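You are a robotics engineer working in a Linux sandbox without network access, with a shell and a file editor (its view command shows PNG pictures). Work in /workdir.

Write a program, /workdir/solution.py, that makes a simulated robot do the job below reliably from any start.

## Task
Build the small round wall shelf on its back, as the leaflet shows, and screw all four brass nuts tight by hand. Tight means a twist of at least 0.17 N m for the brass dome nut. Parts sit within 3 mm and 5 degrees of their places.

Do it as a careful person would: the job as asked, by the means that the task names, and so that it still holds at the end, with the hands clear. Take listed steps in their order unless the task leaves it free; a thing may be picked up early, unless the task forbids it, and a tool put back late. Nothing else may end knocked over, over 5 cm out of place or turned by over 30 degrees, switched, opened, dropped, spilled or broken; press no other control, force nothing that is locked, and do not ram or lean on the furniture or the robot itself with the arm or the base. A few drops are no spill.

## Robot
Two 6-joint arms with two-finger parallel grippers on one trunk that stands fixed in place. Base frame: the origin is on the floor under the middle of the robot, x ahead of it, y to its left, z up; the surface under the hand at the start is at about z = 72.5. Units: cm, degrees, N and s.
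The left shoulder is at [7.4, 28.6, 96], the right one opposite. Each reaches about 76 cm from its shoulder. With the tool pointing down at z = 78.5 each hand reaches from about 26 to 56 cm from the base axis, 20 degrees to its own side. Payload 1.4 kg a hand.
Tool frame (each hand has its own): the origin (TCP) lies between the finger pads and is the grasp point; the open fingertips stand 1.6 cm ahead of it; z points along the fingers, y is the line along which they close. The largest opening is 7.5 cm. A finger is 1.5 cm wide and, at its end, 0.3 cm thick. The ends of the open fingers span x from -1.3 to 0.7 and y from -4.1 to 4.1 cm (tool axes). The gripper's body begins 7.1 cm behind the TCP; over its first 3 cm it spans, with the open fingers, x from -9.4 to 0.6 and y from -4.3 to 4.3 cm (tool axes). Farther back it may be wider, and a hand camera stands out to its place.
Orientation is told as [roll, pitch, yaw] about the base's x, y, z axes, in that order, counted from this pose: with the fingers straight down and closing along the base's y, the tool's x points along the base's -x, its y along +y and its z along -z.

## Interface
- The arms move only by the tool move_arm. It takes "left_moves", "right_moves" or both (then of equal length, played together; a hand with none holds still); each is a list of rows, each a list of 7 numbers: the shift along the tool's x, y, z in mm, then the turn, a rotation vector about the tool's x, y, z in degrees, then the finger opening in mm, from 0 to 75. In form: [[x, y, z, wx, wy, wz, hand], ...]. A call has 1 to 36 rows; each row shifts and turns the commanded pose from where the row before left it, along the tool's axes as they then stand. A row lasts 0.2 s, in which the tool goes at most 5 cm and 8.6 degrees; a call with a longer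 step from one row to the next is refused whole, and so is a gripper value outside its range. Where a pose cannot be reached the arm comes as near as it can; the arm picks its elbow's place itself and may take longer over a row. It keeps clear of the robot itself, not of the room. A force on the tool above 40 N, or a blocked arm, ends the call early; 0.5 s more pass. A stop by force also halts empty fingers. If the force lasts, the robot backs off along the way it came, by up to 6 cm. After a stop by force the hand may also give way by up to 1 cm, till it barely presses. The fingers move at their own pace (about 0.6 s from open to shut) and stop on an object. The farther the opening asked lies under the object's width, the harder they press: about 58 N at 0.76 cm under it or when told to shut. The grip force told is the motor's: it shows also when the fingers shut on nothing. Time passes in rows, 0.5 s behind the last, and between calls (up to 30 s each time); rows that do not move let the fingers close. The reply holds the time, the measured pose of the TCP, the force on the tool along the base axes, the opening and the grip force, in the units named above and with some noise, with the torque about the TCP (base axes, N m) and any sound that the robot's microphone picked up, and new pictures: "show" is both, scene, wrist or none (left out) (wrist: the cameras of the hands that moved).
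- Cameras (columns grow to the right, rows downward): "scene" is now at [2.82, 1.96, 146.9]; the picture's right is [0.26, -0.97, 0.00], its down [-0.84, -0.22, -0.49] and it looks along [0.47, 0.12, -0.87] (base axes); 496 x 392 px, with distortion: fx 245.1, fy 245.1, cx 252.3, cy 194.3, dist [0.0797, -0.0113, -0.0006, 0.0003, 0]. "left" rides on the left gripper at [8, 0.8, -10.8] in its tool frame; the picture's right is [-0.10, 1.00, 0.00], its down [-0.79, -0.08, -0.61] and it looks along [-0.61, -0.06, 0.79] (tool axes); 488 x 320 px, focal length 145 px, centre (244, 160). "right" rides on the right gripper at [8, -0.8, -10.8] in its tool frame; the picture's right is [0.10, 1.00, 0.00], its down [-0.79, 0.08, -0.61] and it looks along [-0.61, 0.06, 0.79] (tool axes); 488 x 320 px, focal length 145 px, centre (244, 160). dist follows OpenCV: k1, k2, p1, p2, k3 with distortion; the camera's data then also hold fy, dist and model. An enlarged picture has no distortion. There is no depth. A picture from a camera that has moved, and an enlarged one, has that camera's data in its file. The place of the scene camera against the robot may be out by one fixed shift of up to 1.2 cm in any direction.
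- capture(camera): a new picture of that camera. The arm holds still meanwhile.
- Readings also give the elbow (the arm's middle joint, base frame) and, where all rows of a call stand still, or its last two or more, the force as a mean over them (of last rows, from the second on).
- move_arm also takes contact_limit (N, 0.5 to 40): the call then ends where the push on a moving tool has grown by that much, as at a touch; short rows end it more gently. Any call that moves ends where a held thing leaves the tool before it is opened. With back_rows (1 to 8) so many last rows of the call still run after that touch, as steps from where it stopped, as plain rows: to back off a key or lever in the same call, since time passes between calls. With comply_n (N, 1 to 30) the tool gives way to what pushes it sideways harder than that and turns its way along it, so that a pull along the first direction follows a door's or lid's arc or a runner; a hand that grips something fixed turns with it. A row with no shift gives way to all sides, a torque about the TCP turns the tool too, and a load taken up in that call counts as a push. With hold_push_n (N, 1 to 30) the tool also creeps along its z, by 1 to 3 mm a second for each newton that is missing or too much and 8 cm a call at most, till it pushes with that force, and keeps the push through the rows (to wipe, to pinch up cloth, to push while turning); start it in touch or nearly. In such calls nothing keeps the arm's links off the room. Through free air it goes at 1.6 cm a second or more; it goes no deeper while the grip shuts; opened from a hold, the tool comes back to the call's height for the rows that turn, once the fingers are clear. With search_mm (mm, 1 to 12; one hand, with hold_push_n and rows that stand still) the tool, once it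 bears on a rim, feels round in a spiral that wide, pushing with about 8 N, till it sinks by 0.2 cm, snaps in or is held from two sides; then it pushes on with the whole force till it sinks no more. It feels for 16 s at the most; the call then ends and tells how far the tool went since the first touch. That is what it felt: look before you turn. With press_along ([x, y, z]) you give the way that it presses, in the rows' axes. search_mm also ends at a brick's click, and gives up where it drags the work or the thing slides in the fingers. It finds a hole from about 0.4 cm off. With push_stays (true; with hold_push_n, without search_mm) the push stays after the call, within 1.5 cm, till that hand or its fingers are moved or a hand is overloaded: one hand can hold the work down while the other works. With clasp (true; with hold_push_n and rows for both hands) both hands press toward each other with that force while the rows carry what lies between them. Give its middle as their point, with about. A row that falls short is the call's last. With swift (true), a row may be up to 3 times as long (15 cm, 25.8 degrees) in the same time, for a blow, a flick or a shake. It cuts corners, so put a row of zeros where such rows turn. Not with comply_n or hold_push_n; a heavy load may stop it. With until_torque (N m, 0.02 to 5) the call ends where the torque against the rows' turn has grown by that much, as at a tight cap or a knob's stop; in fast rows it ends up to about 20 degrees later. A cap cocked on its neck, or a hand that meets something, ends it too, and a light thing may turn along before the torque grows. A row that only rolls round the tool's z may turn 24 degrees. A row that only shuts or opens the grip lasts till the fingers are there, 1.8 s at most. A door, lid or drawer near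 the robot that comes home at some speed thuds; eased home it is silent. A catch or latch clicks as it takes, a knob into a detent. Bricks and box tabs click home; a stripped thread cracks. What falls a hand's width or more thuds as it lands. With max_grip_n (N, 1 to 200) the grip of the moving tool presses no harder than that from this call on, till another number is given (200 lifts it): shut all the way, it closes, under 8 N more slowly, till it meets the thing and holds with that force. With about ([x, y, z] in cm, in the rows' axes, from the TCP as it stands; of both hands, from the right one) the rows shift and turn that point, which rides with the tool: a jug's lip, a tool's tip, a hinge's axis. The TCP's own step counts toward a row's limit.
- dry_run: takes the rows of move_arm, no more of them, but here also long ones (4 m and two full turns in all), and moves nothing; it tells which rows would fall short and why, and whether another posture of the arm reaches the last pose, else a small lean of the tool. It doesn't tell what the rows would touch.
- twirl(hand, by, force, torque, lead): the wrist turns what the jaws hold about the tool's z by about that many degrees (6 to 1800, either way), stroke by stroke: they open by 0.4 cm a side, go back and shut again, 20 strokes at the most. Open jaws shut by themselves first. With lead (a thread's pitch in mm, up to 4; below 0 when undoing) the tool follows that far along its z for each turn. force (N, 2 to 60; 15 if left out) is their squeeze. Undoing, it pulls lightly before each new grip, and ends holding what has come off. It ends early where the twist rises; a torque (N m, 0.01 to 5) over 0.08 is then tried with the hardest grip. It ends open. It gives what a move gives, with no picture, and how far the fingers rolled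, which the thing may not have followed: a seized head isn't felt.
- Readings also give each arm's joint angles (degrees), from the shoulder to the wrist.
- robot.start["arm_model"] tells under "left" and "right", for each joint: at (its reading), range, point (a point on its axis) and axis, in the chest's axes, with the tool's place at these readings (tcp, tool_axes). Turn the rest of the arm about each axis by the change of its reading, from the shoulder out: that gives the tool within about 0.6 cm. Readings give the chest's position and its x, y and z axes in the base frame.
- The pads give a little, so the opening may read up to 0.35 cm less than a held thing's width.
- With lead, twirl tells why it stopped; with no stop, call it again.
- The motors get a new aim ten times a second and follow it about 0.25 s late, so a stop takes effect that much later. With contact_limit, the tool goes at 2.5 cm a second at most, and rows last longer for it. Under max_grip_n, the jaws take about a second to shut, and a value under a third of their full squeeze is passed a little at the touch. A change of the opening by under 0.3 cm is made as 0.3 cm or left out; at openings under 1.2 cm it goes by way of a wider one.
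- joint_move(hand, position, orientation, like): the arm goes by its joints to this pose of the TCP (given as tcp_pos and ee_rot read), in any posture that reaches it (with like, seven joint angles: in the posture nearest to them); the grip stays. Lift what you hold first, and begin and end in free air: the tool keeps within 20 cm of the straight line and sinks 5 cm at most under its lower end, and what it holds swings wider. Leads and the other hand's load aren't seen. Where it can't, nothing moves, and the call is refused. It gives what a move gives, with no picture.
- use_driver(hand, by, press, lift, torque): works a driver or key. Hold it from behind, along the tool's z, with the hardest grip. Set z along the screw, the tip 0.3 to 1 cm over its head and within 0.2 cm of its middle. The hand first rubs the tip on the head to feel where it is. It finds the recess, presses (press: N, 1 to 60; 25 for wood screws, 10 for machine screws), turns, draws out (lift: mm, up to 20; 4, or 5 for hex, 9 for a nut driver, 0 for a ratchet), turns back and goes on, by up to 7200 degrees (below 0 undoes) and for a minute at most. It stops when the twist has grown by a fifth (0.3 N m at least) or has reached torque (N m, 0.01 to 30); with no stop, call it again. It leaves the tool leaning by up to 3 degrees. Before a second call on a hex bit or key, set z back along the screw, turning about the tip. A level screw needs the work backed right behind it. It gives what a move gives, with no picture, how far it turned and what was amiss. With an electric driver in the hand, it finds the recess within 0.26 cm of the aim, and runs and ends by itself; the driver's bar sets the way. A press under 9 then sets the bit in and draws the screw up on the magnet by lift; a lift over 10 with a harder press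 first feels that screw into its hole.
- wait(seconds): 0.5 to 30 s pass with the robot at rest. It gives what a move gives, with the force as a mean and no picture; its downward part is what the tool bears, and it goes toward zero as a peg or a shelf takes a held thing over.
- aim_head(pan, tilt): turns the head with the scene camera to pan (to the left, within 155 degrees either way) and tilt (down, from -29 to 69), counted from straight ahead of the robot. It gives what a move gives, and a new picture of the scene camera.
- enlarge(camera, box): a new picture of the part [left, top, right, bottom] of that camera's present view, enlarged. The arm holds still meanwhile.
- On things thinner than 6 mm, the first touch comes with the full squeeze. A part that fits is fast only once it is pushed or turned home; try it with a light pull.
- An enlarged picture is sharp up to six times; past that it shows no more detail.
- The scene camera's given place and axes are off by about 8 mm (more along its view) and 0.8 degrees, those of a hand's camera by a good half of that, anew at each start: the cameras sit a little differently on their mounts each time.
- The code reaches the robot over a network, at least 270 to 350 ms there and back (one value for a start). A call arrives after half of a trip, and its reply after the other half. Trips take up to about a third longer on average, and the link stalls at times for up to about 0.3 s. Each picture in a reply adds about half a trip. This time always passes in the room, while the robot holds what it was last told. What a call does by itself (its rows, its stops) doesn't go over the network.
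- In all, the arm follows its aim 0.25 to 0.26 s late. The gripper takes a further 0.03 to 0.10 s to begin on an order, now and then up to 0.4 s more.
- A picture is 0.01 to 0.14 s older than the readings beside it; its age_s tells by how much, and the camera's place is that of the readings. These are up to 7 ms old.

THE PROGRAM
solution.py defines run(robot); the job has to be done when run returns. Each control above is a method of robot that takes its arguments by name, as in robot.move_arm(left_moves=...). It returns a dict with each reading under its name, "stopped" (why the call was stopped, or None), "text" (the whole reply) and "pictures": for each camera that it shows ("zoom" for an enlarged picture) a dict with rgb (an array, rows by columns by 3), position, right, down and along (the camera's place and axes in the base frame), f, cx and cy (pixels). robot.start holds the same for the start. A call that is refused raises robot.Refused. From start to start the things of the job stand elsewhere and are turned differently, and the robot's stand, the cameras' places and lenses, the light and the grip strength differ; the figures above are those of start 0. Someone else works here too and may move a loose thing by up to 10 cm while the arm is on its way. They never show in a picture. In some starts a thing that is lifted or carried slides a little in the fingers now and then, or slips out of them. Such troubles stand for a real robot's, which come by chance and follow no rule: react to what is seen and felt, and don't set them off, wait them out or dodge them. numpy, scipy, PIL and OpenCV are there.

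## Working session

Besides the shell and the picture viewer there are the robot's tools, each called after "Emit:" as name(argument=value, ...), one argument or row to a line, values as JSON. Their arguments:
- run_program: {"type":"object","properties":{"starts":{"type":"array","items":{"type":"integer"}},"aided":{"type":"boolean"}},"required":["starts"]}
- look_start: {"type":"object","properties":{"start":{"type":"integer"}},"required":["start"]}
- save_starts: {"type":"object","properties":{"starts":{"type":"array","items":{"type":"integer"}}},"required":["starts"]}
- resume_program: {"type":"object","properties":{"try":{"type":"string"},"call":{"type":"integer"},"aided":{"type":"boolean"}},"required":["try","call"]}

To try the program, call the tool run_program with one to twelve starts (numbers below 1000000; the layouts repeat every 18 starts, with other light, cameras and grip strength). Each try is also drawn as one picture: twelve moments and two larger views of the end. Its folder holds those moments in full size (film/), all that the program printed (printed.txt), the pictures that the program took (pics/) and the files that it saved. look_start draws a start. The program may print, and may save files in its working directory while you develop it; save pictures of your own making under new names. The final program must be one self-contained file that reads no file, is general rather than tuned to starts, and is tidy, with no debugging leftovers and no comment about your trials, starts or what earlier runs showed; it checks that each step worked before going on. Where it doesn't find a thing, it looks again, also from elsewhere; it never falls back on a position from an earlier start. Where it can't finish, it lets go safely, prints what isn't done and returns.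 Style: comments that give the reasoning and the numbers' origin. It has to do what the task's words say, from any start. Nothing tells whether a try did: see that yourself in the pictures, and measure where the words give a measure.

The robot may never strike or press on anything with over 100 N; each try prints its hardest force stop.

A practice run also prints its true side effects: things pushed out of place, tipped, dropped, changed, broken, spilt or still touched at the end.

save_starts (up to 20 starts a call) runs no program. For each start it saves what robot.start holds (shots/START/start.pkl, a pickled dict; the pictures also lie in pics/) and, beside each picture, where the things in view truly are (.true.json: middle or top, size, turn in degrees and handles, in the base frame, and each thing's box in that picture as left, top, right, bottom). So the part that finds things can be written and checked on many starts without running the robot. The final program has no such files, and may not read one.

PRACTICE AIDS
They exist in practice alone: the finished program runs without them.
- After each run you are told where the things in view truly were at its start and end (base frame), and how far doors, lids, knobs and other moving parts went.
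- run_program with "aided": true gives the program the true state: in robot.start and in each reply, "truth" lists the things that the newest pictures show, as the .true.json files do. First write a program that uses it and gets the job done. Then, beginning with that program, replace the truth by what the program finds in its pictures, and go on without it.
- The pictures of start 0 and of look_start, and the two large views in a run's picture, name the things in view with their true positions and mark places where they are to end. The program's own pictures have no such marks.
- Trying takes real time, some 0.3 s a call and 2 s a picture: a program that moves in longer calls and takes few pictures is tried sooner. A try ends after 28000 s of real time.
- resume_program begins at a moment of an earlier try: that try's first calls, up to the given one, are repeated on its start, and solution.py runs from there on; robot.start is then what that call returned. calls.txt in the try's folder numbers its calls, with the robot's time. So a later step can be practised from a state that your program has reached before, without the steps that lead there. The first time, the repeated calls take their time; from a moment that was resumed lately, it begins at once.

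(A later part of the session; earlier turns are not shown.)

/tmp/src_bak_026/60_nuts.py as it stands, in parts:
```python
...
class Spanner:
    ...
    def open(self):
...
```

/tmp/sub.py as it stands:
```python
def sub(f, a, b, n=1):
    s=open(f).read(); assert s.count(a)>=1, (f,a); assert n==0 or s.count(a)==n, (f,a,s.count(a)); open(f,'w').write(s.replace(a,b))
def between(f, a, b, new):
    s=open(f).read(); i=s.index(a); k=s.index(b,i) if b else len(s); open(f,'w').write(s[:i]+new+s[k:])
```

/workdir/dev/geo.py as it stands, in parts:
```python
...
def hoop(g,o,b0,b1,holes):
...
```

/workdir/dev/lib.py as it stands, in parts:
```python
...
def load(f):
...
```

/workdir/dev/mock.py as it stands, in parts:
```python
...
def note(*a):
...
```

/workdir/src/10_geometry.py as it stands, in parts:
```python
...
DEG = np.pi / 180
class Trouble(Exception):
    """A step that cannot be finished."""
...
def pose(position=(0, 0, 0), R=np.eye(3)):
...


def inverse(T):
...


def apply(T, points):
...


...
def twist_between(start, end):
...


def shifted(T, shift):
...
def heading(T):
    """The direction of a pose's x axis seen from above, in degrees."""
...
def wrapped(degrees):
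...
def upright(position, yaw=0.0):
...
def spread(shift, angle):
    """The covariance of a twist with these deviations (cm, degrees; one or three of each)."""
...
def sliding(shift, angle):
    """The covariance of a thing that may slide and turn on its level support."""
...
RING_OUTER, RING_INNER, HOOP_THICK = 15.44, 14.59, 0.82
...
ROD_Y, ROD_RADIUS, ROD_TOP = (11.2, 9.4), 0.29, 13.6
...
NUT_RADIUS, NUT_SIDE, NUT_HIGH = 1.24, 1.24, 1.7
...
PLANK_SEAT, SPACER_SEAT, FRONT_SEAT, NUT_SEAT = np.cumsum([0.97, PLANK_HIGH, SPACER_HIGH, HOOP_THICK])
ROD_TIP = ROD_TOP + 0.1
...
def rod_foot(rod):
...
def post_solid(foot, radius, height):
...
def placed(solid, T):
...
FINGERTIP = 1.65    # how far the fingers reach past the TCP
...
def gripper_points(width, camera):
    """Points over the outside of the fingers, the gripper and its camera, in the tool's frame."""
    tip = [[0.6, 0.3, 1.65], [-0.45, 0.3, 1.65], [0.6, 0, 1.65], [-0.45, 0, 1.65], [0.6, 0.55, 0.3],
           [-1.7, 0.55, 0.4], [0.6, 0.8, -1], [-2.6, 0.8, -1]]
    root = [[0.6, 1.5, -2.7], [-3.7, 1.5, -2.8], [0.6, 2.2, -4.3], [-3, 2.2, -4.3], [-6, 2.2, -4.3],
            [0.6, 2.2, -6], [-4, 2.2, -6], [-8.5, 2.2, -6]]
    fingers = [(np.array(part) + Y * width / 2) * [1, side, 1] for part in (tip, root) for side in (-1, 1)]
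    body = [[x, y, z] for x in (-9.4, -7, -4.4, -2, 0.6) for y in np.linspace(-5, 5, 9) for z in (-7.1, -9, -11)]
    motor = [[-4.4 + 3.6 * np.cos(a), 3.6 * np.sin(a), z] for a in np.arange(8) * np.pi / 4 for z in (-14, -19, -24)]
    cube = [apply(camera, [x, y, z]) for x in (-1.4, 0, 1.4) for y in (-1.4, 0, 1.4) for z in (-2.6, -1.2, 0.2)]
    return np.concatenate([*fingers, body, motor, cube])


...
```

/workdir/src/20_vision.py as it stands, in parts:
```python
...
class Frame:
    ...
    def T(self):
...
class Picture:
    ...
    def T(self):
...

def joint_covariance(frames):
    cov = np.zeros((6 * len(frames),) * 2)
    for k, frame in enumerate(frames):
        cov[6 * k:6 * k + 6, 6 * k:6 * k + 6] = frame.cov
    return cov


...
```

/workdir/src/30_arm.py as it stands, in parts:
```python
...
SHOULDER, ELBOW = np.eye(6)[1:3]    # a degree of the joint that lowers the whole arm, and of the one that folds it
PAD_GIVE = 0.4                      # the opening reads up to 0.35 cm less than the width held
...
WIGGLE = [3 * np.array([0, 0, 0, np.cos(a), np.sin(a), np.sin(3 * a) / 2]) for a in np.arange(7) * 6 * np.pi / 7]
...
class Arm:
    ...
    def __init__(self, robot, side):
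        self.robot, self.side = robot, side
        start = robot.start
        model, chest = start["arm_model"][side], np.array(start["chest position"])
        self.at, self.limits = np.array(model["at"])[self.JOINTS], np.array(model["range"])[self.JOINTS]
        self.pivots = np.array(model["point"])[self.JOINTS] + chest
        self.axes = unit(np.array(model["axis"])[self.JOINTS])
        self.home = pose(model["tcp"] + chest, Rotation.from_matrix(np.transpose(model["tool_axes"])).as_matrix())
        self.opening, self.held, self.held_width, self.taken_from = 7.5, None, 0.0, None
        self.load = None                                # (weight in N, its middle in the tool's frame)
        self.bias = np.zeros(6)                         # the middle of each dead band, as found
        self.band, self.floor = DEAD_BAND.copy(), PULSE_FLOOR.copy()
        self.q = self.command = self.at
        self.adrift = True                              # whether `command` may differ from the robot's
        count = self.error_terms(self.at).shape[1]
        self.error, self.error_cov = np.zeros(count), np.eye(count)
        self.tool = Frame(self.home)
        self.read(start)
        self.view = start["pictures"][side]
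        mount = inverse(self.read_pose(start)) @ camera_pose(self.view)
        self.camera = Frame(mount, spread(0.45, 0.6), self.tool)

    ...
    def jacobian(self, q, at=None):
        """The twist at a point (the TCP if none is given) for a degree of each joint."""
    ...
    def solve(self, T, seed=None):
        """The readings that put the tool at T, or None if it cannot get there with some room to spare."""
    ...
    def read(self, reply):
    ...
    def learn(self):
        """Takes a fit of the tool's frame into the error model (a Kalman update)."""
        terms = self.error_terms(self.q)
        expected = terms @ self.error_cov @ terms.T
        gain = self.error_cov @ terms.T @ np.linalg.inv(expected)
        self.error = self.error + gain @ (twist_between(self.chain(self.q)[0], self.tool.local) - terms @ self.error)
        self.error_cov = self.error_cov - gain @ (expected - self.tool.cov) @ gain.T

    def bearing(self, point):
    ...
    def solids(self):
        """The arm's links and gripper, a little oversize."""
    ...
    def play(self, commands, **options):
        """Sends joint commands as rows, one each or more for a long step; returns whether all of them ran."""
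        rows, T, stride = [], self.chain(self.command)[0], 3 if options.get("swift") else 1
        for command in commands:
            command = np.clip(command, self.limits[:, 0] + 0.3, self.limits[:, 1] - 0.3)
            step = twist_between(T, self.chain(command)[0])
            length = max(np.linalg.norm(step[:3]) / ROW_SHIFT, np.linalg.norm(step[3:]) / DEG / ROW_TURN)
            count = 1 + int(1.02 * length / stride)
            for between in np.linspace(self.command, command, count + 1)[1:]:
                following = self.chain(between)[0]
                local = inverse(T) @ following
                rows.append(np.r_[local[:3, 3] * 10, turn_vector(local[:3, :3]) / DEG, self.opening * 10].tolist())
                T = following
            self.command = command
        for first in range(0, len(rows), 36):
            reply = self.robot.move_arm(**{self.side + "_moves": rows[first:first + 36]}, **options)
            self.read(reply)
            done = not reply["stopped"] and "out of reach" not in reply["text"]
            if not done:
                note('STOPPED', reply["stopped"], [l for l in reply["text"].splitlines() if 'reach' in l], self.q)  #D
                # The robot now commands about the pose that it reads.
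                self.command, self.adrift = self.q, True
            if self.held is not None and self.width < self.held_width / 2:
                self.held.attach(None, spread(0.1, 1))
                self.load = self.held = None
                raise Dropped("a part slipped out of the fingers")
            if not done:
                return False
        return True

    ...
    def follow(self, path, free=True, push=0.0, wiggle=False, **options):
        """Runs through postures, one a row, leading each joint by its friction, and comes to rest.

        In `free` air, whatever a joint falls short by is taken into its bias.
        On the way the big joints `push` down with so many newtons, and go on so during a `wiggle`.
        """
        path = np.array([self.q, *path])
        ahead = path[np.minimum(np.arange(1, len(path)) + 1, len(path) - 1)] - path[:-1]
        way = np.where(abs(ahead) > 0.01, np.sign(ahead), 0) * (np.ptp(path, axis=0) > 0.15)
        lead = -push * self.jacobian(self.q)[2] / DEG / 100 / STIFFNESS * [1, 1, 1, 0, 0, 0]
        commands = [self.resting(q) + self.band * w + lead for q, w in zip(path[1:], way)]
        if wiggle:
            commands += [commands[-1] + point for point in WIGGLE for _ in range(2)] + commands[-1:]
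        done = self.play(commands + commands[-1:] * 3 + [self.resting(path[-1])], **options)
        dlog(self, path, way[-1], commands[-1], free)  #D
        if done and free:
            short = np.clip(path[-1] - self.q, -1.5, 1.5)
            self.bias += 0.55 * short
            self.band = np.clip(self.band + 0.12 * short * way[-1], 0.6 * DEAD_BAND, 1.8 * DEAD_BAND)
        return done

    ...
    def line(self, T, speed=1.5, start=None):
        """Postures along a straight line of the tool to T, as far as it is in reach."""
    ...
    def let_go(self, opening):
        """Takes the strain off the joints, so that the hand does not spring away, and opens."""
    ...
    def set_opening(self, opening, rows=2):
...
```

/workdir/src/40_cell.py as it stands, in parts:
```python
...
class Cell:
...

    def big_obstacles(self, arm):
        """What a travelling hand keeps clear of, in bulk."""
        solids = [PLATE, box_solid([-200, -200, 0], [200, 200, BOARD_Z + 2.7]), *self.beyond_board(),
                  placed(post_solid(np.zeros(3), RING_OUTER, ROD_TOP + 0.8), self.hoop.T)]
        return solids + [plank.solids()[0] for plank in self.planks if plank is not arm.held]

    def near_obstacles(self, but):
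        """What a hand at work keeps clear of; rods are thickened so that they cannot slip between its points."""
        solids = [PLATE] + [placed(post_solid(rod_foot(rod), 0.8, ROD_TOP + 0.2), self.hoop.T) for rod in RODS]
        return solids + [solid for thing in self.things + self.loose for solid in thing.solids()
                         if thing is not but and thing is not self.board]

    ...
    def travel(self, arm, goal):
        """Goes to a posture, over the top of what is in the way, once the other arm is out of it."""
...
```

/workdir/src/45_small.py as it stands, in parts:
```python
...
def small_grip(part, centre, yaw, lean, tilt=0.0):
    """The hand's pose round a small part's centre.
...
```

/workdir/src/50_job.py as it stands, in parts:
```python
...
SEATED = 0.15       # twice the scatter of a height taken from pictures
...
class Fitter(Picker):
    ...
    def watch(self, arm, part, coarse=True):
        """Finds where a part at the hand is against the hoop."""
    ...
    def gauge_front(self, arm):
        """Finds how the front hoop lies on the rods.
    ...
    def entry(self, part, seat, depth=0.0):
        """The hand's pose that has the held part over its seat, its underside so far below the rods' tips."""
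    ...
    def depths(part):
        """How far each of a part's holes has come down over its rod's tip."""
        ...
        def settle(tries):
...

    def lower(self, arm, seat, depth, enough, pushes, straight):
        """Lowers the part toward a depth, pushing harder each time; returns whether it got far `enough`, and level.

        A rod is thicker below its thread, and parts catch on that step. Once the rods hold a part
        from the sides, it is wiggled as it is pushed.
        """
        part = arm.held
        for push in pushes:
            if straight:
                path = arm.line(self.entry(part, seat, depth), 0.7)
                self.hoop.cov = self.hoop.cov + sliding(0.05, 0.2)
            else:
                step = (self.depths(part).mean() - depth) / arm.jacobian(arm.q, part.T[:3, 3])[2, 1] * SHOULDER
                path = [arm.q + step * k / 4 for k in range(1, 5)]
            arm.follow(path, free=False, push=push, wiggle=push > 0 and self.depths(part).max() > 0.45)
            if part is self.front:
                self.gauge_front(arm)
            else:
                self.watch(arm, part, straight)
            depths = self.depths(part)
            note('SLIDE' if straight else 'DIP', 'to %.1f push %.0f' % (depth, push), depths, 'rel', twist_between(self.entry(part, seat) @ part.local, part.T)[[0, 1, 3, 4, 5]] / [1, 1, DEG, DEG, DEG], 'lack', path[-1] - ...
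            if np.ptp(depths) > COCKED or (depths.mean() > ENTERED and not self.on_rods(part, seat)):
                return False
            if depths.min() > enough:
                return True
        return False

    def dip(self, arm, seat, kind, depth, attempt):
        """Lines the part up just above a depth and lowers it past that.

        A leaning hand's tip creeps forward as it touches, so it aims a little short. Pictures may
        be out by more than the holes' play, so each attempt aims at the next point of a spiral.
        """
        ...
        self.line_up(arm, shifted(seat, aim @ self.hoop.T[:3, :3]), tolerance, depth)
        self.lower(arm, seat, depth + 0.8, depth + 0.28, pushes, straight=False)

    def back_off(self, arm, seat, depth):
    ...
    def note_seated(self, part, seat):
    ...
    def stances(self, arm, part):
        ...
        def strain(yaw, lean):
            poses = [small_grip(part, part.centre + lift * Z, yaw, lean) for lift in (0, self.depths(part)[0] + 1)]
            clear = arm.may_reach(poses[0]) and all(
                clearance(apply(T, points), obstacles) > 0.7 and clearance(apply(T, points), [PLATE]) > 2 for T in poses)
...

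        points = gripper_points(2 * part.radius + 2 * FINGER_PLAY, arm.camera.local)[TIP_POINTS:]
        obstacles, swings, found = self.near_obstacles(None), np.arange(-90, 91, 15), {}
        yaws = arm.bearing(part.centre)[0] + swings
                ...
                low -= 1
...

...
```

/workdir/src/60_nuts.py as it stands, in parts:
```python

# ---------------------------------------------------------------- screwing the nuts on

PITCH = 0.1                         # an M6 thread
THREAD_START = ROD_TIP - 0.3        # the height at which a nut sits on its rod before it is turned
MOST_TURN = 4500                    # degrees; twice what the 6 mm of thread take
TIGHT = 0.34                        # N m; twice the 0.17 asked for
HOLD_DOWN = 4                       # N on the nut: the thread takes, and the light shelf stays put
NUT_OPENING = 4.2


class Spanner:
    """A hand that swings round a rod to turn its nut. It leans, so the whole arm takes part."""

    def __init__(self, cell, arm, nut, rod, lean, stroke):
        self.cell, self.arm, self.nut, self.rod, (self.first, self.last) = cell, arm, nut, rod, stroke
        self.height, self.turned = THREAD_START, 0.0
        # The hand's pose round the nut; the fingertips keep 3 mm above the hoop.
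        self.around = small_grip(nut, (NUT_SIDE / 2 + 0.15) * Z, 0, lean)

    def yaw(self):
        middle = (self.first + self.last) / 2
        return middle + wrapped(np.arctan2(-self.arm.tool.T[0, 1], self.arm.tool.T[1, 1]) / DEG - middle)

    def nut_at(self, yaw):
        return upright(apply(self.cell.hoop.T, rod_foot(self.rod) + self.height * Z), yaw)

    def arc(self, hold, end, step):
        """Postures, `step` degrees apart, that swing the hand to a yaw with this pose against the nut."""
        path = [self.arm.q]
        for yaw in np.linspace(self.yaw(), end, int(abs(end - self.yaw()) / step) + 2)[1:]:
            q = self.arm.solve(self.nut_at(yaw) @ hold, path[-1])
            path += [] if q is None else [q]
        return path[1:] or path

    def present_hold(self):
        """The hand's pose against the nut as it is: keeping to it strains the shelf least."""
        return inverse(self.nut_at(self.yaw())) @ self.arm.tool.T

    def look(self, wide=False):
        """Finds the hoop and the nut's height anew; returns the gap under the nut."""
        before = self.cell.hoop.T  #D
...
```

```bash
cd /workdir && grep -v "settle\| step\| fit[01]" runs/027_start38/notes.txt | sed -n '/^\[688 /,/CHECKPOINT the near left spacer/p' | grep -v "SLIDE to 1.[678] push [024] \[0.8\|DIP to 1.6 push . \[0.8\|SNAG 0.8\| pre " | cut -c1-200 | head -70; ls runs/027_start38 | grep "fit05[0-4].*jpg"
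```

```text
[734 1139s 2290] SNAG 0
[738 1143s 2301] TROUBLE the near left spacer Trouble('it does not slide down')
[738 1143s 2302] travel left [54.03 56.07 64.56 37.91 86.51  0.32] room 2.9
[745 1161s 2320] travel left [-57.7  19.   82.   77.   90.  -17. ] room 3.2
[748 1172s 2327] AGAIN 0.91 [54.19  2.9  73.35] -4.486704051456395 was [54.23  2.93] -4.2907965380575765
[750 1172s 2329] AGAIN 0.96 [51.3  37.05 75.15] 0.03634182018120176 was [51.12 37.1 ] 0.11389783929598181
[752 1172s 2331] SHOWS spacer (1, 1) 0.36 [-7.01  9.38 10.89]
[752 1172s 2333] stances left (1, 1) {10: (17, -22, 180), 15: (14, -22, 180), 20: (12, -22, 180), 25: (14, -22, 180), 30: (17, -22, 180), 35: (21, -22, 165), 40: (24, -22, 150), 45: (27, -22, 150)}
[753 1172s 2335] loose n0.90(59.6,-35.8) n0.88(55.0,-36.7) n0.87(48.1,-36.7) n0.87(42.3,-29.5) s0.83(37.0,-15.6) n0.48(44.1,-25.3)
[753 1172s 2335] travel left [53.82 50.47 75.84 25.86 86.82  0.63] room 3.1
[756 1187s 2342] loose s0.84(36.4,-14.8) n0.90(59.6,-35.8) n0.88(55.0,-36.7) n0.87(48.1,-36.7) n0.87(42.3,-29.5) n0.48(44.1,-25.3)
[756 1187s 2342] identify spacer 0.92 tilt 0 [ 36.75 -15.45  73.93] [-0. -0.  1.]
[756 1187s 2342] direct left yaw -56 lean 20 cost 0
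[756 1187s 2342] travel left [53.91 62.57 56.36 43.76 87.04  0.56] room 3.3
[765 1204s 2361] width 1.36
[766 1204s 2362] in hand [0.33 0.   1.4 ] height 0.05 tilt 0.3
[767 1207s 2365] travel left [19.44 30.1  83.83 45.77 86.34 -0.03] room 2.7
[797 1246s 2419] DIP to 0.8 push 0 [-0.04] rel [ 0.01  0.05 -1.19 -1.02  0.26] lack [ 0.03  1.05  0.03 -0.06  0.02  0.01]
[800 1250s 2428] DIP to 0.8 push 2 [-0.04] rel [ 0.02  0.04 -1.23 -1.05  0.26] lack [ 0.02  1.13 -0.03  0.08 -0.    0.01]
[800 1250s 2428] SNAG 0
[816 1270s 2453] DIP to 0.8 push 0 [0.35] rel [-0.09  0.05 -1.19 -0.75  0.35] lack [ 0.05  0.52  0.08 -0.08  0.01 -0.03]
[820 1273s 2462] SLIDE to 1.2 push 0 [0.87] rel [ 0.01 -0.04 -0.62 -0.11  0.15] lack [ 0.07  0.71 -0.06 -0.14  0.55 -0.2 ]
[849 1313s 2557] DIP to 1.7 push 0 [0.85] rel [ 0.   -0.04 -0.26  0.19 -1.23] lack [ 0.04  0.99  0.09  0.03 -0.02 -0.03]
[852 1320s 2573] DIP to 1.7 push 2 [0.86] rel [ 0.01 -0.05 -0.01  0.67 -1.45] lack [-0.06  0.6   0.82 -0.82  0.02  0.22]
[874 1350s 2654] DIP to 1.7 push 0 [0.86] rel [ 0.01 -0.05 -0.18  0.26 -0.09] lack [-0.01  0.97  0.04  0.11 -0.01 -0.06]
[877 1357s 2670] DIP to 1.7 push 2 [0.87] rel [ 0.01 -0.04  0.19  0.47 -0.59] lack [ 0.07  0.83  0.4  -0.4  -0.11  0.47]
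[898 1386s 2747] DIP to 1.7 push 0 [0.85] rel [ 0.   -0.05 -0.06 -0.19 -0.42] lack [-0.08  1.01  0.09 -0.03  0.01  0.06]
[901 1393s 2764] DIP to 1.7 push 2 [0.85] rel [-0.01 -0.05  0.04 -0.21 -0.7 ] lack [-0.13  1.07 -0.02 -0.    0.01  0.27]
[929 1430s 2862] DIP to 1.7 push 0 [0.88] rel [ 0.03 -0.04  0.79 -0.03  1.12] lack [-0.03  0.94  0.06  0.22 -0.08  0.08]
[932 1437s 2879] DIP to 1.7 push 2 [0.88] rel [ 0.03 -0.04  1.28 -0.18  0.71] lack [-0.16  0.99  0.1  -0.07 -0.38  0.41]
[936 1441s 2890] SLIDE to 1.8 push 0 [0.9] rel [ 0.05 -0.05  0.67 -0.51  0.07] lack [-0.33  0.72  1.17 -1.7  -0.84 -0.08]
[954 1468s 2956] DIP to 1.7 push 0 [0.88] rel [ 0.02 -0.04  0.63 -0.41  0.05] lack [-0.04  0.95  0.11  0.08 -0.15 -0.02]
[957 1474s 2972] DIP to 1.7 push 2 [0.89] rel [ 0.03 -0.05  0.86 -0.45  0.05] lack [-0.08  1.04  0.01  0.02 -0.25  0.01]
[986 1513s 3070] DIP to 1.7 push 0 [0.88] rel [ 0.03 -0.05  0.31 -0.75  1.97] lack [-0.06  0.97  0.01  0.19 -0.11 -0.03]
[989 1520s 3087] DIP to 1.7 push 2 [0.88] rel [ 0.03 -0.04  0.39 -0.71  1.92] lack [ 0.04  0.99  0.12 -0.08 -0.01  0.11]
[993 1524s 3099] SLIDE to 1.8 push 0 [0.9] rel [ 0.04 -0.05  0.31 -0.66  0.35] lack [-0.18  1.06  0.66 -1.17 -0.62 -0.35]
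[1001 1539s 3143] SLIDE to 1.8 push 4 [0.9] rel [ 0.04 -0.04  0.31 -0.62  0.76] lack [-0.3   0.97  0.74 -1.21 -0.86 -0.73]
[1013 1554s 3191] DIP to 1.7 push 0 [0.89] rel [-0.01  0.03  0.56  0.03  0.9 ] lack [-0.04  0.97  0.06  0.04 -0.11  0.03]
[1016 1560s 3211] DIP to 1.7 push 2 [0.89] rel [ 0.   -0.    1.19 -0.07  0.04] lack [-0.13  0.93  0.23 -0.18 -0.34  0.8 ]
[1020 1564s 3224] SLIDE to 1.8 push 0 [0.91] rel [ 0.03 -0.01  0.36 -0.07  0.05] lack [-0.09  0.56  1.55 -2.17 -0.37 -0.04]
[1024 1572s 3246] SLIDE to 1.8 push 2 [0.9] rel [ 0.03 -0.05  0.19 -0.65 -0.6 ] lack [-0.16  0.98  0.7  -1.14 -0.19  0.58]
[1043 1596s 3314] DIP to 1.7 push 0 [0.88] rel [ 0.01 -0.05 -0.   -0.24 -0.56] lack [-0.03  0.94  0.12 -0.04  0.   -0.01]
[1046 1603s 3332] DIP to 1.7 push 2 [0.89] rel [ 0.02 -0.06  0.14 -0.31 -0.79] lack [-0.1   1.04 -0.03  0.07 -0.06  0.19]
[1046 1603s 3332] SNAG 0
[1050 1607s 3346] TROUBLE the near left spacer Trouble('it does not slide down')
[1050 1607s 3346] travel left [53.97 56.14 64.18 37.77 86.77  0.49] room 2.9
[1061 1631s 3375] travel left [-57.7  19.   82.   77.   90.  -17. ] room 3.2
[1064 1642s 3382] AGAIN 0.91 [54.62  2.92 73.31] -5.426243372827016 was [54.66  2.95] -5.197364687813777
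[1066 1642s 3384] AGAIN 0.96 [51.44 37.   75.17] 0.02881824820512493 was [51.31 37.05] 0.06576251745452628
[1068 1642s 3386] SHOWS spacer (1, 1) 0.19 [-7.02  9.38 10.83]
[1068 1642s 3388] stances left (1, 1) {10: (17, -22, 180), 15: (14, -22, 180), 20: (12, -22, 180), 25: (14, -22, 180), 30: (18, -22, 165), 35: (21, -22, 165), 40: (24, -22, 150), 45: (27, -22, 150)}
[1069 1642s 3390] loose n0.89(55.1,-36.7) n0.89(59.7,-35.9) n0.88(48.1,-36.7) n0.87(42.3,-29.5) s0.80(37.5,-15.9) n0.48(44.1,-25.3)
[1069 1642s 3390] travel left [53.53 51.77 73.5  26.87 86.85  0.63] room 3.1
[1072 1658s 3397] loose s0.85(36.9,-15.3) n0.89(55.1,-36.7) n0.89(59.7,-35.9) n0.88(48.1,-36.7) n0.87(42.3,-29.5) n0.48(44.1,-25.3)
[1072 1658s 3397] identify spacer 0.91 tilt 0 [ 37.09 -15.74  73.92] [-0. -0.  1.]
[1072 1658s 3397] direct left yaw -56 lean 20 cost 2
[1072 1658s 3397] travel left [53.71 64.06 53.53 44.95 87.04  0.45] room 3.3
[1078 1669s 3408] width 1.36
[1079 1669s 3409] in hand [ 0.22 -0.    1.37] height 0.05 tilt 0.4
[1080 1672s 3412] travel left [19.33 31.11 82.36 46.12 87.09 -0.07] room 2.8
[1105 1708s 3456] DIP to 0.8 push 0 [0.46] rel [-0.06  0.    0.38 -0.34  1.18] lack [-0.05  0.39  0.1  -0.09  0.    0.02]
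[1109 1711s 3466] SLIDE to 1.4 push 0 [0.91] rel [ 0.   -0.08  0.28 -0.27 -0.18] lack [-0.12  0.53  0.37 -0.58 -0.38  0.01]
[1113 1716s 3479] SLIDE to 1.8 push 0 [0.91] rel [ 0.01 -0.09  0.21 -0.35 -0.16] lack [-0.15  0.82  1.04 -1.53 -0.35  0.07]
[1121 1730s 3519] SLIDE to 1.8 push 4 [0.92] rel [ 0.03 -0.07  0.32 -0.46  0.63] lack [-0.25  0.87  0.99 -1.5  -0.75 -0.72]
[1121 1730s 3519] SNAG 0.9207052640415583
[1131 1742s 3542] DIP to 1.7 push 0 [1.23] rel [-0.09  0.01  0.85  0.61 -0.16] lack [-0.11  0.61 -0.02  0.01 -0.05 -0.01]
[1135 1746s 3552] SLIDE to 2.1 push 0 [1.92] rel [ 0.01 -0.05  0.45  0.03 -0.16] lack [-0.15  0.04  0.74 -0.89 -0.34  0.14]
[1139 1750s 3562] SLIDE to 2.8 push 0 [2.69] rel [-0.   -0.08  0.01 -0.35 -0.2 ] lack [-0.08  0.47 -0.17  0.02 -0.11  0.12]
[1143 1754s 3569] LEFT [-0.01 -0.06  0.04  0.07  0.07 -0.  ]
[1143 1754s 3569] CHECKPOINT the near left spacer
fit0501_158.jpg
fit0505_159.jpg
fit0509_160.jpg
fit0513_161.jpg
fit0517_162.jpg
fit0522_163.jpg
fit0527_164.jpg
fit0530_165.jpg
fit0533_166.jpg
fit0537_167.jpg
fit0541_168.jpg
fit0545_169.jpg
fit0549_170.jpg
```

```bash
cd /workdir && for s in 36 37 38 39 40 41 42 45 47 50 51 52; do echo -n "$s: "; grep "SNAG\|CHECKPOINT the .* \(spacer\|plank\|hoop\)" runs/027_start$s/notes.txt | sed -n '1,/front hoop/p' | awk '{if($4=="SNAG") printf "%.2f ", $5; else printf "| "}'; echo; done
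```

```text
36: 0.00 | 0.72 | | | | | | 
37: | | 0.73 | 0.87 | | | | 
38: | 0.85 | 0.78 | | 0.83 0.85 0.84 | 0.83 0.81 0.81 0.81 0.82 0.83 0.83 0.85 0.00 0.00 0.86 0.86 0.87 0.87 0.89 0.89 0.90 0.89 0.00 0.92 | | 
39: | 0.00 | | | 0.78 | | | 
40: | | | | | | | 
41: | | | 0.83 0.83 0.85 0.87 0.85 0.86 0.84 0.85 0.00 | | | | 
42: | | 0.00 | | 0.71 0.00 | | | 
45: | | | | | | | 
47: | | 0.70 | | | 0.81 | | 
50: | | | | 0.80 | | | 
51: | | | 0.00 0.78 | | | | 
52: 0.88 | | | | | | | 
```

```bash
cd /workdir && cat > dev/sp.py <<'EOF'
import sys,re,glob
for d in sorted(glob.glob('/workdir/runs/%s_start*'%sys.argv[1])):
    w=ih=lean=side=None; ev=[]
    for l in open(d+'/notes.txt'):
        p=l.split()
        if len(p)<4: continue
        k=p[3]
        if k=='direct': side,lean=p[4][0],p[8]
        if k=='width': w=p[4]
        if k=='in': ih=l.split('hand')[1].split('height')[0].strip(); ev=[]
        if k in('DIP','SLIDE'):
            m=re.search(r'push (\d+) \[\s*(\S+)\s*\] rel \[(.*?)\]',l)
            if m and 0.3<float(m[2])<2.2: r=m[3].split(); ev.append('%s%s:%s(%s,%s)'%(k[0],m[1],m[2],r[0],r[1]))
        if k=='LEFT': left=l.split('[')[2].split()[:2]
        if k=='CHECKPOINT' and 'spacer' in l:
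            print(d[-2:],p[5][0]+p[6][0],side,lean,'w',w,ih,'n',len(ev),' '.join(ev[:4]),'..' if len(ev)>4 else '',' '.join(ev[4:][-2:]),'L',*left)
EOF
python3 dev/sp.py 027 | sed 's/0\.0/.0/g' | cut -c1-215
```

```text
36 fr r 25 w 1.47 [ 0.15 -.01  1.42] n 2 D0:0.68(-.08,-.08) S0:1.34(0.,-.01)   L -0. 0.
36 nr r 20 w 1.41 [ 0.15 -.02  1.38] n 3 D0:0.46(-0.13,-0.12) S0:1.1(0.,0.) S0:1.96(-.06,-.06)   L -.03 -.02
36 fl l 30 w 1.47 [ 0.3 -0.   1.4] n 2 D0:0.54(-0.17,-.01) S0:1.47(-0.16,.04)   L -.06 .02
36 nl l 20 w 1.38 [ 0.18 -.01  1.41] n 3 D0:0.67(-0.16,.02) S0:0.99(.01,-.03) S0:1.77(-.08,.03)   L -.02 .04
37 fr r 30 w 1.45 [.07 0.   1.55] n 6 D0:0.55(-.05,-.03) S0:0.72(-.01,.02) S2:0.72(-.01,.03) S4:0.73(0.,.02) .. D0:1.05(-.07,-.01) S0:1.96(-.03,-.02) L -.01 .01
37 nr r 20 w 1.48 [0.1  0.   1.51] n 6 D2:0.69(-.09,-.06) S0:0.88(.06,.03) S2:0.87(.05,.06) S4:0.87(.05,.05) .. D0:1.27(-0.11,-.02) S0:2.19(-.02,-.02) L .05 -.02
37 fl l 30 w 1.39 [0.24 0.   1.45] n 3 D0:0.36(-.08,.03) S0:1.07(-0.12,.08) S0:1.6(-.04,.08)   L .01 .04
37 nl l 20 w 1.48 [ 0.3  -0.    1.44] n 2 D0:0.49(-0.12,-.03) S0:1.38(-.04,-.09)   L -.03 -.05
38 fr r 45 w 1.47 [0.29 0.   1.44] n 5 D0:0.74(-.08,-.05) S0:0.76(.01,-.03) S2:0.74(-0.,.05) S4:0.78(0.11,0.1) .. D0:1.51(-.08,-.03) L -.02 .04
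38 nr r 20 w 1.47 [ 0.32 -0.    1.41] n 2 D0:0.55(-0.11,-.05) S0:1.6(-.05,.03)   L 0. .04
38 fl l 45 w 1.44 [ 0.19 -0.    1.55] n 19 D0:0.53(-.04,.04) S0:0.83(.09,.02) S0:0.82(.08,.03) S2:0.88(0.35,-.01) .. S0:0.84(0.18,-.03) S2:0.98(0.15,0.) L .01 .01
38 nl l 20 w 1.36 [ 0.22 -0.    1.37] n 7 D0:0.46(-.06,0.) S0:0.91(0.,-.08) S0:0.91(.01,-.09) S2:0.88(-.01,-0.11) .. D0:1.23(-.09,.01) S0:1.92(.01,-.05) L -.01 -.06
39 fr r 20 w 1.45 [ .06 -0.    1.41] n 4 D0:0.33(-.07,-.05) S0:0.79(-0.,0.1) S0:0.8(.02,0.1) S2:0.79(0.1,.01)   L -.04 .06
39 nr r 15 w 1.39 [ 0.29 -0.    1.37] n 3 D0:0.6(-.07,-.05) S0:1.39(.02,.02) S0:2.18(.02,-0.)   L .04 -.04
39 fl l 20 w 1.42 [ 0.26 -0.    1.41] n 5 D0:0.77(-0.16,.05) S0:0.79(.03,-.01) S2:0.79(.03,-0.) S4:0.78(.02,-.01) .. D0:1.57(-0.14,.06) L .01 0.
39 nl r 40 w 1.39 [ 0.32 -.01  1.5 ] n 2 D0:0.62(-.03,-.08) S0:1.57(0.,.08)   L -.03 .01
40 fr r 20 w 1.43 [ 0.23 -0.    1.5 ] n 2 D0:0.79(-.06,-.08) S0:2.03(.04,-.09)   L .03 -.03
40 nr r 15 w 1.45 [ .02 -.01  1.38] n 2 D0:0.71(-0.15,-0.21) S0:1.68(0.,-.02)   L .01 -.01
40 fl l 25 w 1.39 [ 0.33 -.01  1.44] n 2 D0:0.72(-0.14,.02) S0:1.6(-.05,-.02)   L -.02 -.03
40 nl l 20 w 1.47 [0.16 0.   1.49] n 3 D0:0.71(-0.26,.06) S0:1.12(-0.1,-.01) S0:2.1(-0.1,-.01)   L -.03 -.04
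41 fr r 20 w 1.43 [ 0.13 -.01  1.43] n 4 D2:0.73(-.05,-.05) S0:1.25(.05,-.01) S0:1.7(.06,.06) S0:2.13(0.13,.07)   L .04 -.02
41 nr r 15 w 1.37 [0.27 0.   1.37] n 3 D0:0.69(-0.,-0.14) S0:0.81(.07,-.05) S2:2.12(.01,-.06)   L .06 -.08
41 fl l 20 w 1.39 [0.12 0.   1.43] n 3 D0:0.56(-.06,.07) S0:1.25(-0.15,.07) S0:1.97(-0.14,0.1)   L -.02 .02
41 nl l 20 w 1.47 [0.28 0.   1.37] n 2 D0:0.71(-0.15,.02) S0:1.66(-.02,-.03)   L -.03 -.04
42 fr r 45 w 1.44 [ 0.37 -.01  1.49] n 8 D0:0.58(-.04,.04) S0:0.78(.08,-.02) S2:0.8(0.21,.09) S4:0.86(0.42,0.2) .. S0:1.58(.08,-.01) S0:2.17(.09,.03) L .02 -.01
42 nr r 20 w 1.44 [0.1  0.   1.43] n 3 D0:0.35(-0.1,-.04) S0:0.78(-0.11,.03) S0:1.53(-.09,.02)   L -.08 .05
42 fl l 25 w 1.44 [ 0.18 -.01  1.54] n 6 D0:0.78(-.05,.05) S0:0.76(.08,.02) S2:0.73(.04,.04) S4:0.71(.02,0.) .. D0:0.77(-.08,.08) S0:1.83(-.04,0.11) L .01 -0.
42 nl l 20 w 1.44 [ .04 -.01  1.46] n 2 D0:0.82(-.06,0.11) S0:1.93(-.06,.05)   L 0. .05
45 fr r 25 w 1.46 [0.21 0.   1.49] n 2 D0:0.81(-0.12,-0.13) S0:2.18(-.04,-.03)   L .02 0.
45 nr r 20 w 1.46 [0.29 0.   1.45] n 3 D0:0.48(-.09,-.06) S0:1.31(.07,-.04) S0:2.05(.01,.05)   L -.01 .03
45 fl l 25 w 1.39 [0.2 0.  1.4] n 3 D0:0.56(-0.14,-.03) S0:1.27(.02,-.07) S0:1.89(0.,-.06)   L -.05 -.02
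45 nl l 20 w 1.48 [0.18 0.   1.4 ] n 3 D0:0.54(-0.11,.06) S0:0.91(.06,.03) S0:1.8(-.04,.03)   L .01 .04
47 fr r 20 w 1.42 [0.29 0.   1.42] n 6 D0:0.63(-.05,-.01) S0:0.73(-.07,-0.) S2:0.69(.02,.06) S4:0.7(.03,.06) .. D0:1.36(-.04,-.04) S0:2.19(-0.,.02) L -.04 .05
47 nr r 20 w 1.39 [0.2  0.   1.46] n 2 D0:0.71(-0.16,-0.19) S0:1.56(-.04,-.01)   L 0. -.01
47 fl r 25 w 1.48 [0.19 .01 1.45] n 2 D0:0.77(-.05,-.02) S0:1.6(.02,.05)   L -.02 .02
47 nl r 15 w 1.42 [ 0.3  -0.    1.38] n 5 D0:0.66(-.07,-0.12) S0:0.8(-.01,-.01) S2:0.8(-.01,-.01) S4:0.81(-.01,.02) .. D0:1.5(-.09,-0.1) L -.01 -.02
50 fr r 20 w 1.46 [0.17 0.   1.47] n 2 D0:0.62(-0.12,-.04) S0:1.72(-.05,-.05)   L -.02 -.03
50 nr r 20 w 1.46 [ 0.18 -0.    1.43] n 2 D0:0.67(-0.11,-.07) S0:1.51(.05,-.06)   L .04 -.06
50 fl l 25 w 1.46 [ 0.13 -.01  1.52] n 6 D0:0.63(-0.12,.06) S0:0.81(.03,.01) S2:0.8(.03,-.01) S4:0.8(.02,-.01) .. D0:1.(-.08,.02) D2:1.74(-.04,-.03) L -0. 0.
50 nl r 25 w 1.46 [ 0.19 -0.    1.49] n 2 D0:0.64(-.04,-.04) S0:1.74(.04,-.04)   L .05 -.02
51 fr r 20 w 1.48 [0.14 0.   1.4 ] n 2 D0:0.66(-.07,-.06) S0:1.63(-.03,-.05)   L .05 -.02
51 nr r 20 w 1.46 [0.19 0.   1.43] n 5 D0:0.71(-.09,-0.19) S0:0.76(.07,.01) S2:0.76(.06,.01) S4:0.78(0.1,-0.) .. D0:1.57(-.06,-0.18) L .05 -.02
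51 fl l 25 w 1.43 [0.35 .01 1.41] n 2 D0:0.64(-.08,.05) S0:1.53(.01,-.02)   L .01 -.01
51 nl r 15 w 1.4 [0.13 .01 1.45] n 3 D0:0.47(.02,-.05) S0:1.25(.05,-.06) S0:1.83(.09,.03)   L .06 -.01
52 fr r 20 w 1.44 [ 0.11 -0.    1.46] n 3 D0:0.53(-.04,-.08) S0:0.8(.01,-.05) S0:1.63(0.,-.04)   L .03 -.01
52 nr r 20 w 1.4 [0.34 0.   1.47] n 2 D0:0.73(-.06,-.07) S0:1.61(-.04,.03)   L .02 0.
52 fl l 35 w 1.45 [ 0.37 -.01  1.42] n 2 D0:0.69(-0.18,.04) S0:1.59(-.07,.02)   L 0. .02
52 nl l 20 w 1.48 [ 0.26 -0.    1.4 ] n 2 D0:0.64(-0.22,.09) S0:1.36(-.01,.05)   L 0. .02
```

View /workdir/runs/027_start38/fit0530_165.jpg

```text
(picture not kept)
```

```bash
cd /workdir && cat > /tmp/e1.py <<'EOF'
exec(open('/tmp/sub.py').read())
open('src/60_nuts.py','w').write('''

# ---------------------------------------------------------------- screwing the nuts on

PITCH = 0.1                         # an M6 thread
THREAD_START = ROD_TIP - 0.3        # the height at which a nut sits on its rod before it is turned
MOST_TURN = 4500                    # degrees; twice what the 6 mm of thread take
SNUG, TIGHT = 0.12, 0.34            # N m: well over a free nut's drag, and twice the 0.17 asked for
HOLD_DOWN = 4                       # N on the nut: the thread takes, and the light shelf stays put
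NUT_OPENING = 4.8
SWING_LIFT = 2.6                    # a swinging hand may sag by a centimetre, and must not hook the hoop


class Spanner:
    """A hand that swings round a rod to turn its nut. It leans, so the whole arm takes part."""

    def __init__(self, cell, arm, nut, rod, height, lean, stroke):
        self.cell, self.arm, self.nut, self.rod, self.height = cell, arm, nut, rod, height
        self.first, self.last = stroke
        self.middle, self.turned, self.stand = (self.first + self.last) / 2, 0.0, self.nut_at(0)[:2, 3]
        # The hand's pose round the nut; the fingertips keep 4.5 mm above the hoop.
        self.around = small_grip(nut, (NUT_SIDE / 2 + 0.3) * Z, 0, lean)

    def yaw(self):
        return self.middle + wrapped(np.arctan2(-self.arm.tool.T[0, 1], self.arm.tool.T[1, 1]) / DEG - self.middle)

    def nut_at(self, yaw):
        return upright(apply(self.cell.hoop.T, rod_foot(self.rod) + self.height * Z), yaw)

    def hand_at(self, yaw, lift=0.0):
        return shifted(self.nut_at(yaw) @ self.around, lift * Z)

    def arc(self, hold, end, step):
        """Postures, `step` degrees apart, that swing the hand toward a yaw with this pose against the nut."""
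        path = [self.arm.q]
        for yaw in np.linspace(self.yaw(), end, int(abs(end - self.yaw()) / step) + 2)[1:]:
            q = self.arm.solve(self.nut_at(yaw) @ hold, path[-1])
            if q is None:
                break
            path.append(q)
        return path[1:] or path

    def look(self):
        """Finds the hoop and the nut's height anew; returns the gap under the nut."""
        before = self.cell.hoop.T  #D
        self.cell.note_seated(self.nut, pose(rod_foot(self.rod) + self.height * Z))
        self.nut.cov = spread([0.02, 0.02, 0.15], 0.3)
        self.cell.hoop.cov = self.cell.hoop.cov + sliding(0.04, 0.2)
        self.cell.watch(self.arm, self.nut)
        self.height = max(NUT_SEAT, (self.height + self.nut.local[2, 3]) / 2)
        note('NUT turned %.0f yaw %.0f gap %.2f' % (self.turned, self.yaw(), self.nut.local[2, 3] - NUT_SEAT), 'w %.1f' % self.arm.width, 'hand off', twist_between(self.hand_at(self.yaw()), self.arm.tool.T)[:3], 'hoop', twist_between(before, self.cell.hoop.T)[[0, 1, 5]] / [1, 1, DEG], self.cell.hoop.T[:2, 3], '%.1f' % heading(self.cell.hoop.T), nut_truth(self))  #D
        if np.linalg.norm(self.nut_at(0)[:2, 3] - self.stand) > 2:
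            raise Trouble("the shelf has moved, and the strokes no longer suit it")
        return self.nut.local[2, 3] - NUT_SEAT

    def come_over(self):
        """Comes from afar to a nut that is on its rod."""
        self.arm.opening = NUT_OPENING
        self.cell.travel(self.arm, self.arm.solve(self.hand_at(self.middle, SWING_LIFT + 0.5)))
        self.look()

    def rise(self):
        """Opens, and lifts the fingers clear of the hoop."""
        if self.arm.opening == 0:
            self.arm.let_go(NUT_OPENING)
        for _ in range(3):
            if twist_between(self.hand_at(self.yaw()), self.arm.tool.T)[2] > SWING_LIFT - 0.7:
                return
            self.arm.follow(self.arm.line(self.hand_at(self.yaw(), SWING_LIFT), 1.0))
        raise Trouble("the hand does not come up from the nut")

    def take_hold(self, yaw):
        """Swings to a yaw above the nut, comes down and shuts the fingers, but only at the right height."""
        for _ in range(3):
            self.rise()
            self.arm.follow(self.arc(shifted(self.around, SWING_LIFT * Z), yaw, 12), swift=True)
            reached = self.yaw()
            note('SWUNG', twist_between(self.hand_at(reached, SWING_LIFT), self.arm.tool.T)[:3])  #D
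            self.arm.follow(self.arm.line(self.hand_at(reached, 0.2), 0.6))
            self.look()
            if self.arm.settle(self.hand_at(reached), (0.25, 0.3, 0.2, 2, 2, 8), FINGERTIP * Z, tries=6) < 1.4:
                self.arm.set_opening(0)
                note('HOLD', twist_between(self.hand_at(self.yaw()), self.arm.tool.T)[:3], self.arm.width)  #D
                if abs(self.arm.width - 2 * NUT_RADIUS) < PAD_GIVE:
                    return
        raise Trouble("the fingers miss the nut")

    def turn_to(self, yaw, step, torque):
        """Turns the nut clockwise toward a yaw, by so many degrees a row; returns whether it withstood a torque."""
        before = self.yaw()
        hold = inverse(self.nut_at(before)) @ self.arm.tool.T     # keeping to this strains the shelf least
        self.arm.follow(self.arc(hold, yaw, step), free=False, push=HOLD_DOWN, until_torque=torque)
        self.turned += before - self.yaw()
        self.height = max(NUT_SEAT, self.height - PITCH * (before - self.yaw()) / 360)
        note('STROKE %.2f by %.0f' % (torque, before - self.yaw()), repr(self.arm.stopped)[:60], self.arm.moment, self.arm.width, twist_between(self.hand_at(self.yaw()), self.arm.tool.T)[:3])  #D
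        return "torque" in self.arm.stopped

    def tighten(self):
        """Turns on slowly, so that the stop comes in time; returns whether the nut withstood the full twist."""
        self.take_hold(min(self.first, self.middle + 35))
        withstood = self.turn_to(max(self.last, self.middle - 35), 2.5, TIGHT)
        self.rise()
        if withstood and self.look() > 2 * SEATED:
            raise Trouble("the nut is stuck above the hoop")
        return withstood

    def screw_down(self):
        """Runs the nut down and tightens it, and leaves the hand open above it."""
        for _ in range(100):
            if self.arm.opening > 0:
                self.take_hold(self.first)
            if self.turn_to(self.last, 7, SNUG) and any(self.tighten() for _ in range(2)):
                return
            self.rise()
            if self.turned > MOST_TURN:
                break
        raise Trouble("the nut does not get tight")
''')
f='src/30_arm.py'
sub(f,'''        self.adrift = True                              # whether `command` may differ from the robot's
''','''        self.adrift = True                              # whether `command` may differ from the robot's
        self.stopped = ""                               # why the last call was stopped
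''')
sub(f,'''            self.read(reply)
            done = not reply["stopped"] and "out of reach" not in reply["text"]
''','''            self.read(reply)
            self.stopped = reply["stopped"] or ""
            done = not self.stopped and "out of reach" not in reply["text"]
''')
sub(f,'''        On the way the big joints `push` down with so many newtons, and go on so during a `wiggle`.
''','''        On the way the big joints `push` down with so many newtons. A `wiggle` goes on a while at the end.
''')
sub(f,'''            commands += [commands[-1] + point for point in WIGGLE for _ in range(2)] + commands[-1:]
''','''            commands = [command + WIGGLE[row // 2 % 7]
                        for row, command in enumerate(commands + commands[-1:] * 14)] + commands[-1:]
''')
f='src/50_job.py'
between(f,'''        for push in pushes:
            if straight:''','''            if part is self.front:
                self.gauge_front(arm)
            else:
                self.watch(arm, part, straight)''','''        for push in pushes:
            wiggle = push > 0 and self.depths(part).max() > 0.45
            if straight:
                path = arm.line(self.entry(part, seat, depth), 0.7)
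                self.hoop.cov = self.hoop.cov + sliding(0.05, 0.2)
            else:
                step = (self.depths(part).mean() - depth) / arm.jacobian(arm.q, part.T[:3, 3])[2, 1] * SHOULDER
                path = [arm.q + step * share for share in np.linspace(0, 1, 29 if gently else 5)[1:]]
            arm.follow(path, free=False, push=push, wiggle=wiggle or gently)
''')
sub(f,"def lower(self, arm, seat, depth, enough, pushes, straight):","def lower(self, arm, seat, depth, enough, pushes, straight, gently=False):")
sub(f,'''        from the sides, it is wiggled as it is pushed.
''','''        from the sides, it is wiggled as it is pushed. Lowered `gently`, it is wiggled all the way,
        and so slides off the step while it still bears only lightly on it.
''')
sub(f,'''        self.lower(arm, seat, depth + 0.8, depth + 0.28, pushes, straight=False)
''','''        gently = kind == "spacer" and depth > 0     # by then the planks weigh the hoop down
        self.lower(arm, seat, depth + 0.8, depth + 0.28, pushes, straight=False, gently=gently)
''')
sub(f,'''        obstacles, swings, found''','''        obstacles, swings, found''')
sub(f,'''            poses = [small_grip(part, part.centre + lift * Z, yaw, lean) for lift in (0, self.depths(part)[0] + 1)]
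''','''            poses = [small_grip(part, part.centre + lift * Z, yaw, lean) for lift in (0, 3.5)]
''')
f='src/40_cell.py'
sub(f,'''                  placed(post_solid(np.zeros(3), RING_OUTER, ROD_TOP + 0.8), self.hoop.T)]
''','''                  self.whole_shelf(ROD_TOP + 0.8)]
''')
sub(f,'''    def big_obstacles(self, arm):''','''    def whole_shelf(self, height):
        """A post round the whole shelf; a post's solid lies a little inside its radius."""
        return placed(post_solid(np.zeros(3), 1.08 * RING_OUTER, height), self.hoop.T)

    def big_obstacles(self, arm):''')
sub(f,'''        return solids + [solid for thing in self.things + self.loose''','''        if self.front.parent is self.hoop:
            solids.append(self.whole_shelf(NUT_SEAT))
        return solids + [solid for thing in self.things + self.loose''')
f='src/10_geometry.py'
sub(f,'''    return np.concatenate([*fingers, body, motor, cube])''','''    bracket = np.linspace([0, 0, -16], apply(camera, -1.2 * Z), 5)
    return np.concatenate([*fingers, body, motor, cube, bracket])''')
f='src/20_vision.py'
sub(f,'''def joint_covariance(frames):
    cov = np.zeros((6 * len(frames),) * 2)
    for k, frame in enumerate(frames):
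        cov[6 * k:6 * k + 6, 6 * k:6 * k + 6] = frame.cov
''','''def sound(cov):
    """A covariance with the rounding errors of many updates taken out."""
    values, vectors = np.linalg.eigh((cov + cov.T) / 2)
    return vectors * values.clip(1e-10, 100) @ vectors.T


def joint_covariance(frames):
    cov = np.zeros((6 * len(frames),) * 2)
    for k, frame in enumerate(frames):
        cov[6 * k:6 * k + 6, 6 * k:6 * k + 6] = sound(frame.cov)
''')
f='src/30_arm.py'
sub(f,'''        self.error_cov = self.error_cov - gain @ (expected - self.tool.cov) @ gain.T
''','''        self.error_cov = sound(self.error_cov - gain @ (expected - self.tool.cov) @ gain.T)
''')
EOF
python3 /tmp/e1.py; grep -B12 -A3 "LinAlg" runs/027_start37/notes.txt | cut -c1-170 | head -50; grep -c "TROUBLE" runs/027_start37/notes.txt; python3 - <<'EOF'
import pickle
s=pickle.load(open('/workdir/shots/0/start.pkl','rb'))
print(s['arm_model']['right']['range'])
EOF
```

```text
    result = fit(pictures, bodies, free, self.things, coarse or wider > 1)
  File "solution.py", line 2335, in fit
    r = _fit(pictures, bodies, free, others, coarse)
  File "solution.py", line 571, in fit
    coarse_fit(pictures, bodies, free, others)
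    ~~~~~~~~~~^^^^^^^^^^^^^^^^^^^^^^^^^^^^^^^^
  File "solution.py", line 546, in coarse_fit
    twists = mean + random.standard_normal((900, len(mean))) @ np.linalg.cholesky(cov).T
                                                               ~~~~~~~~~~~~~~~~~~^^^^^
    r = gufunc(a, signature=signature)
    raise LinAlgError("Matrix is not positive definite")
numpy.linalg.LinAlgError: Matrix is not positive definite

8
[[-148.0, 173.0], [-88.0, 118.0], [0.0, 0.0], [2.0, 175.0], [-88.0, 88.0], [2.0, 178.0], [-118.0, 118.0]]
```

```bash
cd /workdir && cat dev/lib.py; grep -B3 -A25 "^#644 " runs/027_start52/calls.log | cut -c1-200 | head -60; grep -h "STOPPED" runs/027_*/notes.txt | sed 's/.*STOPPED //' | sed 's/\[ *[-0-9].*//; s/[0-9.]\+/N/g' | sort | uniq -c | sort -rn | head -20 | cut -c1-260
```

```text
import glob,sys,os
exec(''.join(open(f).read() for f in sorted(glob.glob('/workdir/src/*.py')))+open('/workdir/dev/harness.py').read())
_SAVE=False
def note(*a): print(*a)
def load(f):
    o=_loads(open(f,'rb').read())
    if isinstance(o,Picture): _thaw(o)
    elif 'fit' in os.path.basename(f): [_thaw(p) for p in o[0]]
    return o
chest position: [0.01, -0.0, 96.01]
chest axes: [[1.0, 0.0, 0.0], [0.0, 1.0, 0.0], [0.0, 0.0, 1.0]]
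head pan, tilt: [6.0, 56.0]
#644 move_arm {'right_moves': 24}
t: 1118.5
left_tcp_pos: [22.24, 58.1, 98.13]
left_ee_rot: [0.7, -2.4, 41.0]
left_wrist_force: [-0.4, -0.3, 0.2]
left_moment: [0.0, 0.02, -0.01]
left_width: 4.0
left_gripper_force: 0.0
left_joint angles: [-57.7, 18.6, 0.0, 82.3, 76.7, 90.0, -16.7]
left_elbow: [11.57, 38.8, 121.0]
right_tcp_pos: [49.61, -14.33, 96.57]
right_ee_rot: [-1.4, -13.1, 84.7]
right_wrist_force: [9.1, 3.5, 1.7]
right_moment: [0.17, -0.3, 0.1]
right_width: 4.05
right_gripper_force: 0.0
right_joint angles: [20.6, 45.9, 0.0, 42.4, 84.6, 78.8, -63.2]
right_elbow: [25.6, -22.59, 114.41]
right hand out of reach, approached as far as the arm can: row 2 (row 2: joint 4 at its end (1 is at the shoulder); short by 2.6 cm and 5.0 degrees)
right joints allow a turn about the tool's z of: [0.0, -50.0]
chest position: [0.01, -0.0, 96.01]
chest axes: [[1.0, 0.0, 0.0], [0.0, 1.0, 0.0], [0.0, 0.0, 1.0]]
head pan, tilt: [6.0, 56.0]
#645 move_arm {'right_moves': 23}
t: 1119.8
left_tcp_pos: [22.24, 58.1, 98.13]
     50 stopped in row N (right hand): the torque grew by the amount asked; the commanded pose is now the measured one [] 
     30 stopped in row N (left hand): the arm was blocked (hand on something outside); the commanded pose is now the measured one [] 
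     12 None ['right hand out of reach, approached as far as the arm can: row N (row N: joint N at its end (N is at the shoulder); short by N cm and N degrees)'] 
     10 stopped in row N (left hand): the torque grew by the amount asked; the commanded pose is now the measured one [] 
      6 stopped in row N (left hand): the force on the tool passed its limit at N N (the readings are from after the stop); the commanded pose is now the measured one [] 
      3 stopped in row N (right hand): the force on the tool passed its limit at N N (the readings are from after the stop); the commanded pose is now the measured one [] 
      3 None ['right hand out of reach, approached as far as the arm can: row N (row N: the arm is stretched; short by N cm and N degrees)'] 
      2 None ["right hand out of reach, approached as far as the arm can: row N (row N: the arm can't take that pose from this posture; short by N cm and N degrees)"] 
      1 stopped in row N (right hand): the held thing left the tool; the commanded pose is now the measured one [] 
```

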